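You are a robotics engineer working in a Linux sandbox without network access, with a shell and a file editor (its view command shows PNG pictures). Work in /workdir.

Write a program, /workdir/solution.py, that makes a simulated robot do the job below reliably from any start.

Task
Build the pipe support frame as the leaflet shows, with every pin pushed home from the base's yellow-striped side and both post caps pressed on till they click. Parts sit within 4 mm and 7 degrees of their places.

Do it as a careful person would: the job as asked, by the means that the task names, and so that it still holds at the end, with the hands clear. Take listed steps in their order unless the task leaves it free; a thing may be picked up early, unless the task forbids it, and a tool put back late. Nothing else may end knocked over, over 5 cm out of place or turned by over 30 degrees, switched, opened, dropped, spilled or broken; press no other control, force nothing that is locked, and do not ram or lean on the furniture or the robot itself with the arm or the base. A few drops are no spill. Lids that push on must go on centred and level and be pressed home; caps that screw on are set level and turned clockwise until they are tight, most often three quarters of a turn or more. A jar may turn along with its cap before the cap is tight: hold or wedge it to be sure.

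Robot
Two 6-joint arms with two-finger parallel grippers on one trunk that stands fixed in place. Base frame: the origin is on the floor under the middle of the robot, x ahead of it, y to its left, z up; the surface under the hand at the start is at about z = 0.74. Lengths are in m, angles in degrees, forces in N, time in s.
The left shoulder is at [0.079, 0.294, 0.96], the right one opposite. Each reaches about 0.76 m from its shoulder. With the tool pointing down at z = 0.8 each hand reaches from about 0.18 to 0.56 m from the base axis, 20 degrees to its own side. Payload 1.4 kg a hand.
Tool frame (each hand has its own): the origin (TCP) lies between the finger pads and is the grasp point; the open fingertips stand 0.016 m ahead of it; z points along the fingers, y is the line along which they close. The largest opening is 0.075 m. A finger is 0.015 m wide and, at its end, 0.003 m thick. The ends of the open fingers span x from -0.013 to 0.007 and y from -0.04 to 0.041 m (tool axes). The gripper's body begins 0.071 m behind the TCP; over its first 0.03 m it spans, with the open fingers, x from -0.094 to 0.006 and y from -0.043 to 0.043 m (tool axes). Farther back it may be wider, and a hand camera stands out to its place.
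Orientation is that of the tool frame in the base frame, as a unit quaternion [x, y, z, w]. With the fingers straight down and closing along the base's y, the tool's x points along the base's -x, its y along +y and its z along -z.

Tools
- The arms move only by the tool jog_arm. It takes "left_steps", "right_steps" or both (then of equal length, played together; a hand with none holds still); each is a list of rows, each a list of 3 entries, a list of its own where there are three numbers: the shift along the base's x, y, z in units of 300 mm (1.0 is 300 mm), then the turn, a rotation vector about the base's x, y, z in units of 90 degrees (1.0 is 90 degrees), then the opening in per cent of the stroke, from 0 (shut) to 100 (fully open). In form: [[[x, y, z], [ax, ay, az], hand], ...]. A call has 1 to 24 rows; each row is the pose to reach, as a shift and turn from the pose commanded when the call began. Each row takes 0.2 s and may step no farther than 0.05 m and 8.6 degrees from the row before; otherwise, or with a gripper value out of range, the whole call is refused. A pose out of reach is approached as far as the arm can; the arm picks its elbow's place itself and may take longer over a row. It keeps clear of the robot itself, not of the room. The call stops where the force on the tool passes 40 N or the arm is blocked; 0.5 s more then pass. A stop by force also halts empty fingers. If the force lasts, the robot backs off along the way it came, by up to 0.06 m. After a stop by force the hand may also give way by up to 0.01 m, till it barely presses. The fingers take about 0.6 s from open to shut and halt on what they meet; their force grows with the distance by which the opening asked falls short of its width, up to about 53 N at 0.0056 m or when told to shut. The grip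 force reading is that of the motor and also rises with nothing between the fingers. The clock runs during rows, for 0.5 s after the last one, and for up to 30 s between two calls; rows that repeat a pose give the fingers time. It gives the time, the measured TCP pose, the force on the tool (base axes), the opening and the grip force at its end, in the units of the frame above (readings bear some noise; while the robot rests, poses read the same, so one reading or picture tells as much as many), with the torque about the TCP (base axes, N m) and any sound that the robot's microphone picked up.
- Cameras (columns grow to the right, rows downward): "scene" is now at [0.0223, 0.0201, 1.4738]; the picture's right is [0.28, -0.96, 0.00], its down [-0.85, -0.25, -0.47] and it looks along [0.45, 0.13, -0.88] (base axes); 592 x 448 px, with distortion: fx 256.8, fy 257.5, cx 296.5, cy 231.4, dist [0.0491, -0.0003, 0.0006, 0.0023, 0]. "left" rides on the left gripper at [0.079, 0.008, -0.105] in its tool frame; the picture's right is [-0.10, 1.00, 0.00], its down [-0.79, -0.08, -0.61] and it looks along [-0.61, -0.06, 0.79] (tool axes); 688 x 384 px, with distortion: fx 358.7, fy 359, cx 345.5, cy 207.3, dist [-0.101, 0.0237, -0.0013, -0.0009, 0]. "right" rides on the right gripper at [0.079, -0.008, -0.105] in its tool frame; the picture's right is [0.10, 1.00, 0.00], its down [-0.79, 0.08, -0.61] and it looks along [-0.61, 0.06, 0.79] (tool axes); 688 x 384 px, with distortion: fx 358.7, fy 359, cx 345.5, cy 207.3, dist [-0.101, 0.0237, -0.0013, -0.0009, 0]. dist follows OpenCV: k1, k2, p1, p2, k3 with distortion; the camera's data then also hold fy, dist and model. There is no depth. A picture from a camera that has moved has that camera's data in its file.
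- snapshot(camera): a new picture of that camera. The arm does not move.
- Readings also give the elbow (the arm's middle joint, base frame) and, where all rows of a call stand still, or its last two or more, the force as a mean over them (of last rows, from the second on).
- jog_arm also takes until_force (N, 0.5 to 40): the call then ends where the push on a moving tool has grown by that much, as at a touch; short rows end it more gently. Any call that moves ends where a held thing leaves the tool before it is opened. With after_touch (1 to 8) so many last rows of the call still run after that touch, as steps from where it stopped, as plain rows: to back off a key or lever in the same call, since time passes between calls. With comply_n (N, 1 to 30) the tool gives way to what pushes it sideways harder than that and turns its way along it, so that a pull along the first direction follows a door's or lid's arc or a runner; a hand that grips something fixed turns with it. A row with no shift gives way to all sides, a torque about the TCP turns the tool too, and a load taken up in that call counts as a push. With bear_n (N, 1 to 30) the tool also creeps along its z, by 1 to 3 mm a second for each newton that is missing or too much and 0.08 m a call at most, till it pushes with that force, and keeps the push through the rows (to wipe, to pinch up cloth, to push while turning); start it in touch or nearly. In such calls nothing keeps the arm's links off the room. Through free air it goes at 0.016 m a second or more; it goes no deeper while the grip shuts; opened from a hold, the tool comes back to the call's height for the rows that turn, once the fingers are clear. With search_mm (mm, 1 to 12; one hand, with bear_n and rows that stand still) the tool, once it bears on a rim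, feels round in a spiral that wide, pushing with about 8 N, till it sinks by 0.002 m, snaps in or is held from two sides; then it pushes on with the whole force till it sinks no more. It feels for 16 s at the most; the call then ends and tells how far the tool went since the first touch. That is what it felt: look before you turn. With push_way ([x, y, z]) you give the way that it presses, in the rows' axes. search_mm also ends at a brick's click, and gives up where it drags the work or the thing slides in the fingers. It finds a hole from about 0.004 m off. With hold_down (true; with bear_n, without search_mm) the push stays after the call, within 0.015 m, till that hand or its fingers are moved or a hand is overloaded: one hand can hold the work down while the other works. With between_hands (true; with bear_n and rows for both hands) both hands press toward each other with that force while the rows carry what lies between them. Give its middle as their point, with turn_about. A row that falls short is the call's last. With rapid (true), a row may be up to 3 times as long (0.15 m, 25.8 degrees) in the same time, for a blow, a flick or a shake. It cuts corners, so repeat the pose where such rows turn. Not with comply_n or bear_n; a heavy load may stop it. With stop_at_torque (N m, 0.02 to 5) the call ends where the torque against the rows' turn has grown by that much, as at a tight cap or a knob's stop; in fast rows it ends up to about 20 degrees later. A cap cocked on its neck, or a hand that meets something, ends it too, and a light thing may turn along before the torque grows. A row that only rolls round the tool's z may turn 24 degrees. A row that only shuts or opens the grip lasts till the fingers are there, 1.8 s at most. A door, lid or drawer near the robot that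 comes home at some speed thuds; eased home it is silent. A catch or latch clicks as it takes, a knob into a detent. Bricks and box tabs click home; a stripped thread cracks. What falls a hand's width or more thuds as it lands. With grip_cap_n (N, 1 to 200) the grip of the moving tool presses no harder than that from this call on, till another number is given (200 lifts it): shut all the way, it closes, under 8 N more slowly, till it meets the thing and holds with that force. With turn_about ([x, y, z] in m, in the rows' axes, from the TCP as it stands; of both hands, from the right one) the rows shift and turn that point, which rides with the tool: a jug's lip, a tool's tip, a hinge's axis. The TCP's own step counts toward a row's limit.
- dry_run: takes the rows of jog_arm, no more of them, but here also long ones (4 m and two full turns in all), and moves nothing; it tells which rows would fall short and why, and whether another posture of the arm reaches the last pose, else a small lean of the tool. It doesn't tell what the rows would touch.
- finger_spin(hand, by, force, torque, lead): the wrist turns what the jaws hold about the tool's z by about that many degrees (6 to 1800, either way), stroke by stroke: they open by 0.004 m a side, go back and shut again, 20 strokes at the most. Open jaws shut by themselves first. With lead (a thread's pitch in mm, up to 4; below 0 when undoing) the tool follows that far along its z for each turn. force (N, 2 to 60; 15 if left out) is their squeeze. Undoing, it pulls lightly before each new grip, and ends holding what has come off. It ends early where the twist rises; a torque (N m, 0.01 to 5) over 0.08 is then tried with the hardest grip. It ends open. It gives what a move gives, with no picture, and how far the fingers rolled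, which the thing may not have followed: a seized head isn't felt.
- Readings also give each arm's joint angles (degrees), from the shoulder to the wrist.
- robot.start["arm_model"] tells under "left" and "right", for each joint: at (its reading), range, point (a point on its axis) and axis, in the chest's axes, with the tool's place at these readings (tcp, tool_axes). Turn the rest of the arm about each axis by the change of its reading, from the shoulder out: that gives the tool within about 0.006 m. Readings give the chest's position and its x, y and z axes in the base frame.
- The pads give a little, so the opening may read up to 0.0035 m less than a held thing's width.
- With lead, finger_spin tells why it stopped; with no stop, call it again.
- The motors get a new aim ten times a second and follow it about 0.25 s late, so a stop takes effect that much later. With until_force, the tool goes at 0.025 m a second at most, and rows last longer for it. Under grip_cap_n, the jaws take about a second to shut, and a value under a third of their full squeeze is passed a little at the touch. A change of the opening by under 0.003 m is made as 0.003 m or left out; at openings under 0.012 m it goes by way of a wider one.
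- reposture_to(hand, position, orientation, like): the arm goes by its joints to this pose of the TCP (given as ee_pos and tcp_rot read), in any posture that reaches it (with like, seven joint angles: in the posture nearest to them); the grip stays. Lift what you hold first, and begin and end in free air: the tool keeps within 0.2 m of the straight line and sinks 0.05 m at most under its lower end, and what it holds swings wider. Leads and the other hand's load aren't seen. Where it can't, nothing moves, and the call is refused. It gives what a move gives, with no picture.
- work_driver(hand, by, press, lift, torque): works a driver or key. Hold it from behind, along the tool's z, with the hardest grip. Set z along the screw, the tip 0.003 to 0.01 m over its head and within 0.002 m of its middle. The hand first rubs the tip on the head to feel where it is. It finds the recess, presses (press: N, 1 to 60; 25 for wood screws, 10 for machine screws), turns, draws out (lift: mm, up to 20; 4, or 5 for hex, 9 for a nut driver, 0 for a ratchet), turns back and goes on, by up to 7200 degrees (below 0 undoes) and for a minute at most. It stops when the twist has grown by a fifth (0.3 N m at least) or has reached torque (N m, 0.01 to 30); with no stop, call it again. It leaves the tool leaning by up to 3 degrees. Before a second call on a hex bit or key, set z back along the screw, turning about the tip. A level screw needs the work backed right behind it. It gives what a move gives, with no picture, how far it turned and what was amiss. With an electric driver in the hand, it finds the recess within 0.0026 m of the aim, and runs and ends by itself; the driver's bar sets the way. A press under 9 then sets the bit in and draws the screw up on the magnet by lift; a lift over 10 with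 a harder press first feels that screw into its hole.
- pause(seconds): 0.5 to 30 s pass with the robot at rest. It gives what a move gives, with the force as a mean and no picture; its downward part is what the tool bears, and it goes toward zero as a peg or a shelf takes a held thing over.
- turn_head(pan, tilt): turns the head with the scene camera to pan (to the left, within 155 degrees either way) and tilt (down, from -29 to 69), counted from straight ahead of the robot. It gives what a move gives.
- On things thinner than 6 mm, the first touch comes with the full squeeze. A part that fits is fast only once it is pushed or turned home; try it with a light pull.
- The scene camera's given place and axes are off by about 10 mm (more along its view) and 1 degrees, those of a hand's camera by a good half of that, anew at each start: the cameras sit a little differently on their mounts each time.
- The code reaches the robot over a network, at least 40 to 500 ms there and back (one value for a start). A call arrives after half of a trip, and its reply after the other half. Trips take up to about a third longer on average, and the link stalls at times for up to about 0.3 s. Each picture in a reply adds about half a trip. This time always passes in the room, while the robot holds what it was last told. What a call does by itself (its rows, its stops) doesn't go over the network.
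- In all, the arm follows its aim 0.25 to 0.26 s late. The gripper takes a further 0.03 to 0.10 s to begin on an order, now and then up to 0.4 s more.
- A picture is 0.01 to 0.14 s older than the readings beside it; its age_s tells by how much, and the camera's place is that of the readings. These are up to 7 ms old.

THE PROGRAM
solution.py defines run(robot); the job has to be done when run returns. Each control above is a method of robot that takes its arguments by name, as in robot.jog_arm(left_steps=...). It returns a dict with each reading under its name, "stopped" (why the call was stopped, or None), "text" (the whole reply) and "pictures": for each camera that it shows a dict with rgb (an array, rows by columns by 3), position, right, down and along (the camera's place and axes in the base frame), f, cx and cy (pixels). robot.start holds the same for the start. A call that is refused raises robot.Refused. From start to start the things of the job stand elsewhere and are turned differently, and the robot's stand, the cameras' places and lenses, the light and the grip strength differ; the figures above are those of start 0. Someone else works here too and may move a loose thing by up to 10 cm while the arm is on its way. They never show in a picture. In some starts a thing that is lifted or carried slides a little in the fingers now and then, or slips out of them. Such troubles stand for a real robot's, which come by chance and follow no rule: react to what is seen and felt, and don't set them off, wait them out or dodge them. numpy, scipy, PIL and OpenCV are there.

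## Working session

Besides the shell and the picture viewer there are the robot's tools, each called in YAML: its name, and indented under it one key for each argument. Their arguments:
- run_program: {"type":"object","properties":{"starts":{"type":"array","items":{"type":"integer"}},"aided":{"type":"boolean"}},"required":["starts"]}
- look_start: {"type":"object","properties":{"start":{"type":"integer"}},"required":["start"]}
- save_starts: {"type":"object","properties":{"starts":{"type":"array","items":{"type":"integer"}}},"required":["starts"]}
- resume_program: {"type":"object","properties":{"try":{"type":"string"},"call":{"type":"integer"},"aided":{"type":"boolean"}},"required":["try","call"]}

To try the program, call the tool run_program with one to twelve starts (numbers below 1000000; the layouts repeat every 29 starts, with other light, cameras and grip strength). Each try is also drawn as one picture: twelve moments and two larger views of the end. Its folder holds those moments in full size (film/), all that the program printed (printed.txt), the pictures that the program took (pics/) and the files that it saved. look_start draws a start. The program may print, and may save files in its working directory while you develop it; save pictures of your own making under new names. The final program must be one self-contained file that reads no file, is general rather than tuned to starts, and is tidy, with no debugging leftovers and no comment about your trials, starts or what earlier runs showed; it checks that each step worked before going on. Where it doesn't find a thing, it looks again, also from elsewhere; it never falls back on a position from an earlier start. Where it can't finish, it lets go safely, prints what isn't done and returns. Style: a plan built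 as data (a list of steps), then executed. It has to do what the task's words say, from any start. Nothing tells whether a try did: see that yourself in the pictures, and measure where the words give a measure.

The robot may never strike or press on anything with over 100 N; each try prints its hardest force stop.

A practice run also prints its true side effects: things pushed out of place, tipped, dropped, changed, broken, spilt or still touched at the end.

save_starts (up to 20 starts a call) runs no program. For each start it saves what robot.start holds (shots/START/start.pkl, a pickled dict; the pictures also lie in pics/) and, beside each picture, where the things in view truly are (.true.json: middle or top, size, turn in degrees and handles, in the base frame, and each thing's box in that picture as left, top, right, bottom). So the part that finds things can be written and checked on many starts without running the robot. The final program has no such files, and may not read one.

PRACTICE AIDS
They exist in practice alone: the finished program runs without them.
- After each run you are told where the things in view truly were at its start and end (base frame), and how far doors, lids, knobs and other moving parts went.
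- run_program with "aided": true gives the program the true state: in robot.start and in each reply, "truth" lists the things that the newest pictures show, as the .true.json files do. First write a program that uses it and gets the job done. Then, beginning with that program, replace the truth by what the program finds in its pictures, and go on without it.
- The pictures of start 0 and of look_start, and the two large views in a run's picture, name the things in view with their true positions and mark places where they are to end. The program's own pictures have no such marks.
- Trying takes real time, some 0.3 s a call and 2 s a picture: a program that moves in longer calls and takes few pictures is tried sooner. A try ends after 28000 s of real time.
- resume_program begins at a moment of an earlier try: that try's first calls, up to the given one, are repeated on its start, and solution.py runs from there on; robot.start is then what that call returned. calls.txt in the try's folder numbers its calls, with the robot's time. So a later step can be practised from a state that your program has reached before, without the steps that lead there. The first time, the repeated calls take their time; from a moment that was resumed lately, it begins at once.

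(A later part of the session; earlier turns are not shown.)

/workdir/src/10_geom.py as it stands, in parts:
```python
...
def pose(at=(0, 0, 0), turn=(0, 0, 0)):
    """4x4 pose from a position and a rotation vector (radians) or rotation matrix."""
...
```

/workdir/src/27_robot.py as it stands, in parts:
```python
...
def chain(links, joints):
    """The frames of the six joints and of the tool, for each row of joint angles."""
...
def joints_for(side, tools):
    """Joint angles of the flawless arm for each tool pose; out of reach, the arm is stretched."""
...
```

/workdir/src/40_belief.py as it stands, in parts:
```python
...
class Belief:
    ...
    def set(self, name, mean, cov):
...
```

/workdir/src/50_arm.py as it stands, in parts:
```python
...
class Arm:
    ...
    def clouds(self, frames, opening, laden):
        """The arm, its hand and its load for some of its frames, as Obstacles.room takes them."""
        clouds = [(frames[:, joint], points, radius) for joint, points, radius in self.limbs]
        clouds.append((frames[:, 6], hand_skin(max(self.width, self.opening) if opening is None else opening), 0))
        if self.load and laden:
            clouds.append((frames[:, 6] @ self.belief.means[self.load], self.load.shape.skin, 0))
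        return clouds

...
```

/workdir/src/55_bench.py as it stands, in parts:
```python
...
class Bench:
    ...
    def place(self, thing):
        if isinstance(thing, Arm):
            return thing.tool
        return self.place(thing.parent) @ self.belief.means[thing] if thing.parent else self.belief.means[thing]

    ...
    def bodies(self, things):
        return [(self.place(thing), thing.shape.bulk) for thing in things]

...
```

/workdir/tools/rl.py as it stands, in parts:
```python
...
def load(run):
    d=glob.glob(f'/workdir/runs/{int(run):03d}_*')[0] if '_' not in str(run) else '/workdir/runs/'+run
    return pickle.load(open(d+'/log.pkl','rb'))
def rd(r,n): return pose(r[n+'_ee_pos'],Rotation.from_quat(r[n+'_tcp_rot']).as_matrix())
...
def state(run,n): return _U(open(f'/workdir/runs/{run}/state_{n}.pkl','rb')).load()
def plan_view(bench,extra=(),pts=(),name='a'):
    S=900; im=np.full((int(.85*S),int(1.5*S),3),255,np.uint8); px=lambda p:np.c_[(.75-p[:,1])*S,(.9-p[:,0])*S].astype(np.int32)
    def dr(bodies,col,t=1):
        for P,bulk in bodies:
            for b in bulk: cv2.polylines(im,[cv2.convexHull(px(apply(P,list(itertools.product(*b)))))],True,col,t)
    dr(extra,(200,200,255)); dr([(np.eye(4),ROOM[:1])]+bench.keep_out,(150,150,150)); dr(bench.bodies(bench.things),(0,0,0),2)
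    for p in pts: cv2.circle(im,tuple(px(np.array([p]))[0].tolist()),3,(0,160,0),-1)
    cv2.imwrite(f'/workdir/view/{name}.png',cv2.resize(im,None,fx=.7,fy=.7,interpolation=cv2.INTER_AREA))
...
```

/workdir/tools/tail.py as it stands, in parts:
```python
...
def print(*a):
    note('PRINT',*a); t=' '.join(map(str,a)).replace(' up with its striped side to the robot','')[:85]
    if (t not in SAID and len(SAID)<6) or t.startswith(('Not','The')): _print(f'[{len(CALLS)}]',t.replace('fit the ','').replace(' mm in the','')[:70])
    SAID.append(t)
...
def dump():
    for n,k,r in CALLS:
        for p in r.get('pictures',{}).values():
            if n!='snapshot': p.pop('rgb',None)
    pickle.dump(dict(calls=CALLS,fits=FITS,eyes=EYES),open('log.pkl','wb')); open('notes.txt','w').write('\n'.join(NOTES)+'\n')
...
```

View /workdir/runs/024_start258/film.png

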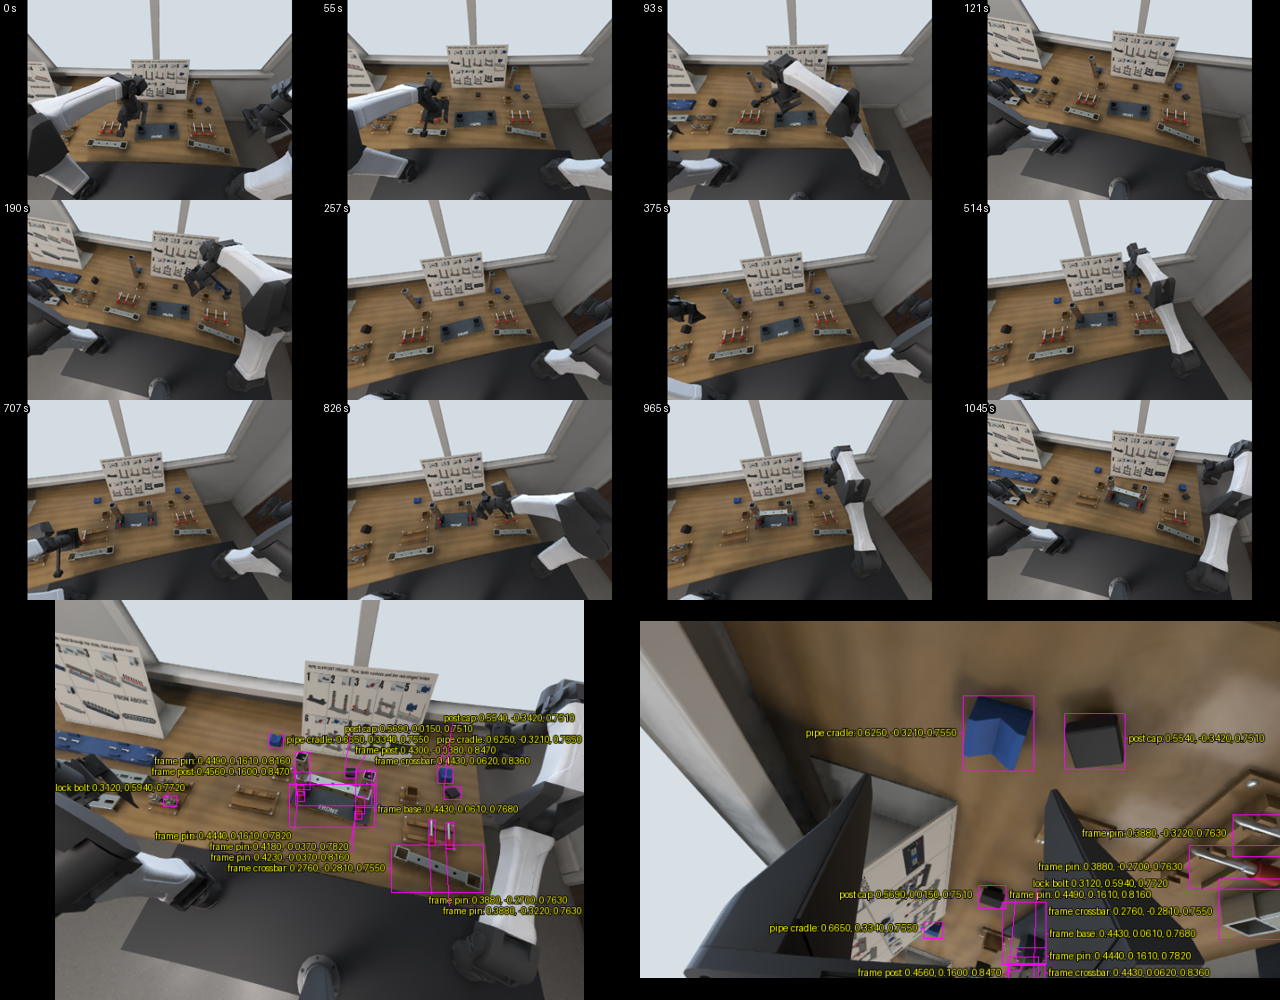

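```bash
cd /workdir && cat /tmp/rp.txt | cut -c1-200; cat > /tmp/v.py <<'EOF'
from rl import *
import os
L=load('024_start258')['calls']; print(L[604][2]['text'][:900]); print(L[610][2]['text'][:500])
S=pickle.load(open('shots/3/start.pkl','rb')); print([j['range'] for j in S['arm_model']['right']['joints']] if 'joints' in S['arm_model']['right'] else S['arm_model']['right'].keys())
rows=[]
for run in sorted(os.listdir('runs')):
    if run[:3] in('022','023','024') and os.path.exists(f'runs/{run}/log.pkl'):
        L=load(run)['calls']; prev={}
        for i,(n,k,r) in enumerate(L):
            for a in('left','right'):
                if a+'_joint angles' in r:
                    J=np.array(r[a+'_joint angles'])[[0,1,3,4,5,6]]
                    if a+'_steps' in k and a in prev: rows.append((run,i+1,a,J[2],(J-prev[a])[1:3],len(k[a+'_steps']),np.linalg.norm(r[a+'_wrist_force']),bool(r['stopped'])))
                    prev[a]=J
pickle.dump(rows,open('/tmp/rows.pkl','wb'))
for lo,hi in((20,30),(30,35),(35,40),(40,45),(45,50),(50,60),(60,90)):
    s=[r for r in rows if lo<=r[3]<hi]; print(lo,hi,len(s),'stops',sum(r[7] for r in s),'F pct',np.percentile([r[6] for r in s] or [0],[50,90,100]).round(0))
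for r in rows:
    if r[3]<38 and r[0]!='024_start258': print(r[0][4:],r[1],r[2][0],r[3],r[4],r[5],round(r[6]),r[7],end=' | ')
EOF
tools/py /tmp/v.py | cut -c1-2500
```

```text
time_s: 1027.3
left_ee_pos: [0.1671, 0.4878, 1.0046]
left_tcp_rot: [-0.511, 0.856, 0.045, 0.056]
left_wrist_force: [0.1, 0.1, -0.4]
left_ft_torque: [0.02, 0.02, 0.0]
left_width: 0.0749
left_gripper_force: 0.1
left_joint angles: [-59.6, -9.8, 0.0, 107.0, 74.6, 91.4, 1.9]
left_elbow: [0.0471, 0.278, 1.2199]
right_ee_pos: [0.64, -0.3739, 0.8796]
right_tcp_rot: [0.712, -0.663, 0.014, -0.23]
right_wrist_force: [4.7, -1.4, -2.1]
right_ft_torque: [0.0, 0.03, 0.02]
right_width: 0.0749
right_gripper_force: 0.2
right_joint angles: [-9.1, 63.0, 0.0, 33.6, 66.4, 69.2, -100.1]
right_elbow: [0.3118, -0.34, 1.08]
right joints allow a turn about the tool's z of: [10.0, -10.0]
chest position: [0.0, 0.0001, 0.96]
chest axes: [[1.0, 0.0, -0.0001], [0.0, 1.0, 0.0001], [0.0001, -0.0001, 1.0]]
head pan, tilt: [12.0, 62.1]
stops so far: 1, the hardest at 40 N
stopped in row 6 (right hand): the force on the too
time_s: 1036.0
left_ee_pos: [0.167, 0.4878, 1.0046]
left_tcp_rot: [-0.511, 0.856, 0.045, 0.056]
left_wrist_force: [-0.1, -0.3, -0.3]
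left_ft_torque: [0.0, 0.03, -0.03]
left_width: 0.0749
left_gripper_force: 0.1
left_joint angles: [-59.7, -9.8, 0.0, 107.0, 74.6, 91.4, 1.9]
left_elbow: [0.0471, 0.278, 1.2199]
right_ee_pos: [0.6406, -0.3995, 0.9016]
right_tcp_rot: [0.711, -0.659, 0.037, -0.243]
right_wrist_force: [-0.6, 0.0, -3.9]
right_ft_torque: [0.02, 0.02, 0.03]
right_width: 0.0749
right_grippe
dict_keys(['at', 'range', 'point', 'axis', 'slides', 'tcp', 'tool_axes'])
20 30 35 stops 0 F pct [ 6. 10. 12.]
30 35 85 stops 6 F pct [ 9. 13. 15.]
35 40 284 stops 1 F pct [ 8. 17. 22.]
40 45 436 stops 0 F pct [11. 22. 25.]
45 50 598 stops 0 F pct [ 8. 21. 27.]
50 60 1647 stops 0 F pct [ 7. 11. 31.]
60 90 4478 stops 0 F pct [ 5. 10. 34.]
start203 30 r 37.0 [ 46.1 -73.6] 11 12 False | start203 513 l 29.9 [ -9.3 -12.6] 7 9 False | start203 727 l 37.7 [ 18.5 -13.6] 9 1 False | start203 729 l 36.2 [ 0.9 -1.5] 1 8 False | start203 740 l 37.1 [-0.8 -3. ] 5 7 False | start203 741 l 24.6 [ -0.7 -12.5] 6 8 False | start206 951 l 37.7 [-0.6 -2.9] 4 4 False | start206 984 r 32.6 [-13.4 -14.9] 9 10 False | start208 98 r 36.1 [  3.7 -20.6] 7 10 False | start208 99 r 36.6 [-0.2  0.5] 4 6 False | start208 831 r 35.8 [ 4.9 -3.6] 11 11 False | start208 833 r 36.5 [0.2 0.7] 1 13 False | start208 858 l 34.2 [ 79.1 -73.9] 22 13 False | start208 860 l 34.4 [0.2 0.2] 1 2 False | start208 861 l 37.6 [0.6 3.2] 3 6 False | start208 864 l 37.4 [ 2.5 -2. ] 2 4 False | start208 866 l 36.0 [-1.1 -2. ] 4 13 False | start208 867 l 31.4 [-2.1 -4.6] 4 2 False | start208 869 l 34.7 [-24.9   3.3] 10 8 False | start218 97 r 35.7 [ 3.2 -3.3] 2 9 False | start218 98 r 36.3 [-0.1  0.6] 1 7 False | start218 99 r 34.9 [ 0.2 -1.4] 1 9 False | start218 100 r 34.8 [ 0.3 -0.1] 1 11 False | start218 101 r 34.8 [0. 0.] 4 4 False | start218 102 r 33.5 [-1.2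 -1.3] 1 14 False | start218 188 l 30.8 [12.3 -9.4] 4 15 False | start218 190 l 30.1 [ 0.6 -0.7] 1 12 False | start218 196 l 32.9 [-1.4  3.1] 2 8 False | start218 197 l 34.8 [-0.5  1.9] 1 10 False | start218 198 l 34.8 [0.1 0. ] 1 12 False | start218 199 l 35.9 [-0.1  1.1] 1 5 False | start218 200 l 35.6 [-0.8 -0.3] 3 7 False | start218 201 l 37.5 [-0.6  1.9] 1 16 False | start218 203 l 35.7 [ 1.2 -2.4] 1 8 False | start218 204 l 33.0 [ 0.6 -2.7] 2 8 False | start218 205 l 36.0 [-0.7  3. ] 1 10 False | start218 206 l 34.9 [ 0.1 -1.1] 1 6 False | start218 207 l 34.1 [ 0.6 -0.8] 2 2 False | start218 208 l 37.9 [-1.1  3.8] 1 14 False | start218 209 l 37.7 [ 0.1 -0.2] 1 4 False | start218 225 l 34.0 [ -2.  -10.2] 7 4 False | start218 727 r 36.1 [ 27.  -10.7] 12 6 False | start218 736 r 36.3 [-4.9 -3.6] 7 10 False | start218 900 l 36.6 [ 0.8 -1.5] 1 10 False | start218 910 l 29.1 [ -0.2 -13.4] 6 5 False | start228 757 l 33.6 [ 23.3 -17.6] 5 14 False | start228 759 l 34.5 [0.1 0.9] 1 4 False | start228 760 l 35.4 [0.  0.9] 1 14 False | start228 761 l 35.8 [-0.4  0.4] 1 7 False | start228 843 l 37.5 [ 77.3 -71.5] 22 12 False | start228 846 l 27.1 [  1.7 -12.9] 5 5 False | start231 9 l 34.2 [ 46.2 -73.3] 22 9 False | start231 197 l 34.1 [ 20.8 -33.9] 8 13 False | start231 199 l 37.0 [-1.   2.9] 1 7 False | start231 200 l 35.5 [ 0.2 -1.5] 1 16 False | start231 201 l 36.3 [-0.2  0.8] 1 7 False 
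```

```bash
cd /workdir && cat /tmp/rp.txt | cut -c1-200; cat > /tmp/v.py <<'EOF'
from rl import *
np.set_printoptions(precision=1)
def track(run,a,lo,hi):
    L=load(run)['calls']; side=1 if a=='left' else -1; cmd=None
    for i,(n,k,r) in enumerate(L[:hi]):
        if a+'_ee_pos' not in r: continue
        if cmd is None: cmd=rd(r,a); continue
        if a+'_steps' in k:
            rows=k[a+'_steps']; P=np.array([pose(cmd[:3,3]+np.array(s[0])*.3,Rotation.from_rotvec(np.array(s[1])*np.pi/2).as_matrix()@cmd[:3,:3]) for s in rows]); cmd=P[-1]
            if r['stopped']: cmd=rd(r,a)
            J=joints_for(side,np.array([cmd,rd(r,a)]))
            if i>=lo: print(i+1,len(rows),'t',r['time_s'],'J',J[1],'lag',J[0]-J[1],[x[:60] for x in r if x.startswith(a) and ' hand' in x], [l[:200] for l in r['text'].split('\n') if 'row' in l])
track('024_start258','right',31,41)
track('024_start256','right',518,526)
EOF
tools/py /tmp/v.py; tools/n 024_start256 505 530 | cut -c1-200; tools/n 024_start255 505 527 | cut -c1-200; tools/n 024_start259 495 513 | cut -c1-200
```

```text
32 8 t 96.4 J [25.  24.5 74.7 55.6 73.7 59.5] lag [-0.2  0.4 -0.7  0.1 -0.3 -0.4] [] []
33 9 t 98.8 J [ -4.6  15.2 102.1  37.8  70.9   5.1] lag [ 0.1 -0.2  0.2 -0.2 -0.1 -0.3] [] []
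34 9 t 101.4 J [-24.1  10.7 116.8  22.8  43.2 -53.7] lag [-0.1  0.3  0.  -0.8 -0.4  0. ] [] []
35 8 t 103.7 J [-47.5   2.9 143.4  31.8  43.  -96.3] lag [-0.1  0.2 -0.  -0.2 -0.4 -0.1] [] []
37 20 t 109.0 J [  25.5   54.3   49.6   74.5   61.  -110.9] lag [-0.   0.5 -0.8  5.3  0.1 -0.2] [] []
38 2 t 110.2 J [  25.5   54.8   43.9   74.    61.  -110.9] lag [ 0.   0.4 -0.5 10.7  0.1 -0.2] [] []
39 22 t 115.3 J [-44.9   8.7  89.3  74.   69.8 -50.9] lag [ 0.   0.1 -0.2 -0.3  0.4  0.2] [] []
40 4 t 117.0 J [-45.    9.9  78.6  83.2  69.8 -50.9] lag [ 0.3  0.4 -0.6  0.1  0.4  0.3] [] []
41 11 t 120.0 J [-68.  -14.8 109.7  66.1  88.1  -8.1] lag [ 0.2  0.1  0.2 -0.3  0.5  0.5] [] []
519 1 t 786.5 J [ 11.5  17.3 151.6  24.3 103.5 -74.6] lag [-0.1 -0.4  0.2  0.  -0.  -0.2] [] []
520 4 t 788.1 J [ 11.4  17.2 151.7  23.4 103.9 -74.6] lag [-0.  -0.3  0.1  0.9 -0.4 -0.2] [] []
521 4 t 789.5 J [ 11.1  11.4 151.3  28.6 103.1 -74.8] lag [ 0.1 -0.2 -0.2  1.3  0.7  0. ] [] []
522 6 t 791.2 J [ 15.1   1.3 143.2  47.8 102.3 -70.9] lag [-0.1 -0.4  0.1  1.1  0.9 -0.1] [] []
524 11 t 794.5 J [ 20.   -0.5 101.7  48.1  84.4 -26.6] lag [ 0.2 -0.3 -0.2 -2.  -0.1  0.2] [] []
525 11 t 797.5 J [ 45.9  22.6 132.4  33.2 100.1 -43.6] lag [ 0.1 -0.4 -0.1  0.9  1.   0.2] [] []
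[505]   probe -> short -1.3 side [ 0.1 -0.8 -0.2]
[508] travel right [0.475, -0.24, 0.876]
[510]   inspect -> pin at 65 mm in the right post [0.2 0.3 3.7]
[510] mount ======== lower crossbar
[510] take right bar cost 4.6 hold 14 [-40.   0.  18.] lean 16 twin 0 cant 2 way 0
[510] travel right [0.226, -0.339, 0.811]
[523]      truth-belief bar [-0.  3.  3.] tilt 8 7.7 yaw -94.0 86.0
[523] travel right [0.445, -0.014, 0.975]
[524] PRINT fit the lower crossbar: the right hand stops short
[524] set_down bar [0.25, -0.16, 0.74]
[524] travel right [0.25, -0.199, 0.781]
[526]      truth-belief bar [-1.  3. -1.] tilt 3 3.6 yaw -90.0 90.1
[505] travel right [0.454, -0.231, 0.869]
[507]   inspect -> pin at 65 mm in the right post [0.  0.6 2.3]
[507] mount ======== lower crossbar
[507] take right bar cost 4.2 hold 14 [-40.   0.  18.] lean 16 twin 0 cant 2 way 0
[508] travel right [0.218, -0.26, 0.812]
[525]      truth-belief bar [ 2. -1.  1.] tilt 8 7.8 yaw -93.0 87.0
[525] PRINT fit the lower crossbar: the bar sits badly in the fingers
[525] set_down bar [0.27, 0.0, 0.74]
[525] travel right [0.27, -0.04, 0.782]
[495] travel left [0.408, 0.097, 0.919]
[499]   inspect -> lower crossbar [-0.5  0.4  1.4]
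[499] mount ======== cradle on the lower crossbar
[499] take left cradle cost 4.0 hold 41 [ 0.  0. 27.] lean 0 twin 0 cant 1 way 0
[499] travel left [0.602, 0.218, 0.822]
[512]      truth-belief cradle [-9.  3.  0.] tilt 0 9.0 yaw -179.0 0.5
[512] PRINT fit the cradle on the lower crossbar: the cradle sits badly in the fingers
[512] set_down cradle [0.61, 0.22, 0.74]
[512] travel left [0.609, 0.219, 0.792]
```

```bash
cd /workdir && cat /tmp/rp.txt | cut -c1-200; cat > /tmp/v.py <<'EOF'
from rl import *
import os
L=load('024_start258')['calls']
for i in (34,36,37): print(L[i][2]['right_ft_torque'],L[i][2]['right_wrist_force'])
b,_=state('024_start253',248); arms={a.name:a for a in b.bench.arms}
rows=[]
for run in sorted(os.listdir('runs')):
    if run[:3] in('020','022','023','024') and os.path.exists(f'runs/{run}/log.pkl'):
        L=load(run)['calls']
        for i,(n,k,r) in enumerate(L):
            for a in('left','right'):
                if a+'_steps' in k: rows.append((run[4:],i+1,a,np.array(r[a+'_joint angles'])[[0,1,3,4,5,6]],np.linalg.norm(r[a+'_ft_torque'])))
out=[]
for a,arm in arms.items():
    R=[r for r in rows if r[2]==a]; J=np.array([r[3] for r in R]); F=chain(arm.links,J)
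    fore=[l for l in arm.limbs if l[0]==2][1]; A=F[:,2]@pose(fore[1][0]); B=F[:,2]@pose(fore[1][-1]); A,B=A[:,:3,3],B[:,:3,3]
    res=[]
    for fr,pts,rad in arm.clouds(F,75,False)[5:]:
        P=pts@np.swapaxes(fr[:,:3,:3],1,2)+fr[:,None,:3,3]; d=(B-A)[:,None]; t=(((P-A[:,None])*d).sum(2)/(d*d).sum(2)).clip(0,1)
        res.append((np.linalg.norm(P-A[:,None]-t[...,None]*d,axis=2)-rad).min(1)*1000)
    res=np.array(res).T; out+=[(res[i],R[i]) for i in range(len(R))]
for c in range(5):
    print('cloud',c); seen=set()
    for res,r in sorted(out,key=lambda o:o[0][c]):
        if r[0] not in seen or r[0]=='start258' and r[1]<40: seen.add(r[0]); print('  ',res.round(0),r[0],r[1],r[2][0],r[3],round(r[4],2))
        if len(seen)>3: break
print([(res.round(0),r[3]) for res,r in out if r[0]=='start258' and r[1] in(37,38)])
EOF
tools/py /tmp/v.py
```

```text
[0.05, 0.06, -0.04] [2.9, -2.6, -1.5]
[0.34, -0.62, -0.03] [-4.2, -1.2, -3.8]
[0.71, -1.47, 0.0] [-14.5, -3.0, -7.3]
cloud 0
   [ 52.  80. 105.  96.  99.] start219 508 r [ 22.8  17.8 137.8 -26.4  16.2  41.7] 0.1
   [ 53. 113. 183. 181. 100.] start189 242 l [ 75.9  29.2  68.2  18.4 163.2  49. ] 0.05
   [ 53.  89. 124. 117. 103.] start153 259 r [ -4.3  23.8 144.8  -4.9  17.3  22.9] 0.1
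   [ 53. 113. 181. 179. 103.] start218 225 l [ 66.4  67.3  34.   28.3 160.7  44.8] 0.05
cloud 1
   [ 54.  70.  88.  75. 106.] start255 690 l [ 10.9   5.3 157.3 -52.5  20.9  79. ] 0.05
   [ 55.  71.  90.  77. 109.] start228 372 l [ -0.4  35.7 164.6 -72.6  23.3  88.5] 0.12
   [ 55.  75.  93.  81. 112.] start256 434 l [ 32.   32.7 151.  -79.8  25.9  83.2] 0.1
   [ 54.  75.  95.  83. 106.] start153 611 l [  6.5  20.2 140.2 -45.4  21.8  63.1] 0.04
cloud 2
   [ 54.  70.  88.  75. 106.] start255 690 l [ 10.9   5.3 157.3 -52.5  20.9  79. ] 0.05
   [ 55.  71.  90.  77. 109.] start228 372 l [ -0.4  35.7 164.6 -72.6  23.3  88.5] 0.12
   [ 55.  75.  93.  81. 112.] start256 434 l [ 32.   32.7 151.  -79.8  25.9  83.2] 0.1
   [ 54.  75.  95.  83. 106.] start153 611 l [  6.5  20.2 140.2 -45.4  21.8  63.1] 0.04
cloud 3
   [ 54.  70.  88.  75. 106.] start255 690 l [ 10.9   5.3 157.3 -52.5  20.9  79. ] 0.05
   [ 55.  71.  90.  77. 109.] start228 372 l [ -0.4  35.7 164.6 -72.6  23.3  88.5] 0.12
   [ 55.  75.  93.  81. 112.] start256 434 l [ 32.   32.7 151.  -79.8  25.9  83.2] 0.1
   [ 54.  75.  95.  83. 106.] start153 611 l [  6.5  20.2 140.2 -45.4  21.8  63.1] 0.04
cloud 4
   [ 52.  80. 105.  96.  99.] start219 508 r [ 22.8  17.8 137.8 -26.4  16.2  41.7] 0.1
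   [ 53. 113. 183. 181. 100.] start189 242 l [ 75.9  29.2  68.2  18.4 163.2  49. ] 0.05
   [ 53.  89. 124. 117. 103.] start153 259 r [ -4.3  23.8 144.8  -4.9  17.3  22.9] 0.1
   [ 53. 113. 181. 179. 103.] start218 225 l [ 66.4  67.3  34.   28.3 160.7  44.8] 0.05
[(array([ 63., 125., 185., 178., 144.]), array([  25.5,   54.4,   49.4,   74.6,   61. , -110.9])), (array([ 63., 125., 185., 178., 144.]), array([  25.5,   54.6,   44.2,   73.8,   61. , -111. ]))]
```

```bash
cd /workdir && ls runs/024_start258/pics | grep png | sed -n 14,26p | tr '\n' ' '; sed -n 35,42p runs/024_start258/calls.txt | cut -c1-200; cat /tmp/rp.txt; ps aux | grep rp.py | head -3; cat > /tmp/v.py <<'EOF'
from rl import *
b,loc=state('024_start258',37); arm=b.bench.arms[1]
print(loc['ends'],loc['route'],loc['rooms'])
J=np.linspace(loc['ends'][0],loc['route'][0],8)
plan_view(b.bench,[x for j in J for x in arm.bodies(j)])
print([(t.kind,b.bench.place(t)[:3,3].round(2).tolist()) for t in b.bench.things if t.kind in('post','leaflet')])
L=load('024_start258')['calls']
for i in (36,37): print(L[i][2]['text'][-700:])
EOF
tools/py /tmp/v.py
```

```text
058_scene.png 060_left.png 063_left.png 067_left.png 070_left.png 073_left.png 076_left.png 082_right.png 086_right.png 088_right.png 090_right.png 096_right.png 106_scene.png 35 103.7 s jog_arm
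36 103.9 s snapshot
37 109.0 s jog_arm
38 110.2 s jog_arm
39 115.3 s jog_arm
40 117.0 s jog_arm
41 120.0 s jog_arm
42 121.3 s turn_head
agent     9773  0.0  0.0   4320  2696 ?        S    10:07   0:00 grep rp.py
[[ -47.5    2.9  143.4   31.8   43.   -96.3]
 [  26.1   53.    52.3   77.6   61.3 -110.4]] [array([  26.1,   53. ,   52.3,   77.6,   61.3, -110.4])] [0.  0.1]
[('leaflet', [0.65, 0.01, 0.74]), ('post', [0.66, -0.24, 0.74]), ('post', [0.61, 0.34, 0.74])]
_force: [0.0, -0.4, -0.5]
left_ft_torque: [0.01, -0.02, -0.04]
left_width: 0.075
left_gripper_force: 0.1
left_joint angles: [-59.8, -9.2, 0.0, 107.4, 73.1, 91.1, 1.2]
left_elbow: [0.0491, 0.281, 1.221]
right_ee_pos: [0.5001, -0.0404, 0.8748]
right_tcp_rot: [0.9, -0.356, -0.175, -0.18]
right_wrist_force: [-4.2, -1.2, -3.8]
right_ft_torque: [0.34, -0.62, -0.03]
right_width: 0.075
right_gripper_force: 0.0
right_joint angles: [25.5, 54.4, 0.0, 49.4, 74.6, 61.0, -110.9]
right_elbow: [0.2721, -0.1991, 1.114]
right joints allow a turn about the tool's z of: [20.0, 0.0]
chest position: [-0.0001, 0.0001, 0.96]
chest axes: [[1.0, 0.0, 0.0], [0.0, 1.0, 0.0], [0.0, 0.0, 1.0]]
head pan, tilt: [0.0, 58.1]
st_force: [0.5, -0.8, -0.2]
left_ft_torque: [0.0, -0.05, 0.03]
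left_width: 0.075
left_gripper_force: 0.0
left_joint angles: [-59.8, -9.2, 0.0, 107.4, 73.1, 91.1, 1.2]
left_elbow: [0.0491, 0.281, 1.221]
right_ee_pos: [0.5219, -0.0305, 0.8991]
right_tcp_rot: [0.903, -0.344, -0.142, -0.215]
right_wrist_force: [-14.5, -3.0, -7.3]
right_ft_torque: [0.71, -1.47, 0.0]
right_width: 0.075
right_gripper_force: 0.0
right_joint angles: [25.5, 54.6, 0.0, 44.2, 73.8, 61.0, -111.0]
right_elbow: [0.272, -0.199, 1.113]
right joints allow a turn about the tool's z of: [10.0, 0.0]
chest position: [-0.0001, 0.0001, 0.96]
chest axes: [[1.0, 0.0, 0.0], [0.0, 1.0, 0.0], [0.0, 0.0, 1.0]]
head pan, tilt: [0.0, 58.1]
```

```bash
cd /workdir && cat /tmp/rp.txt | tail -60 && wc -l src/*
```

```text
   115 src/10_geom.py
   134 src/20_shape.py
   176 src/25_parts.py
   116 src/27_robot.py
   183 src/30_fit.py
    74 src/40_belief.py
    91 src/45_space.py
   277 src/50_arm.py
   248 src/55_bench.py
   168 src/60_grips.py
   207 src/62_find.py
   277 src/65_survey.py
   256 src/70_handle.py
   162 src/75_base.py
   344 src/78_build.py
    45 src/85_plan.py
  2873 total
```

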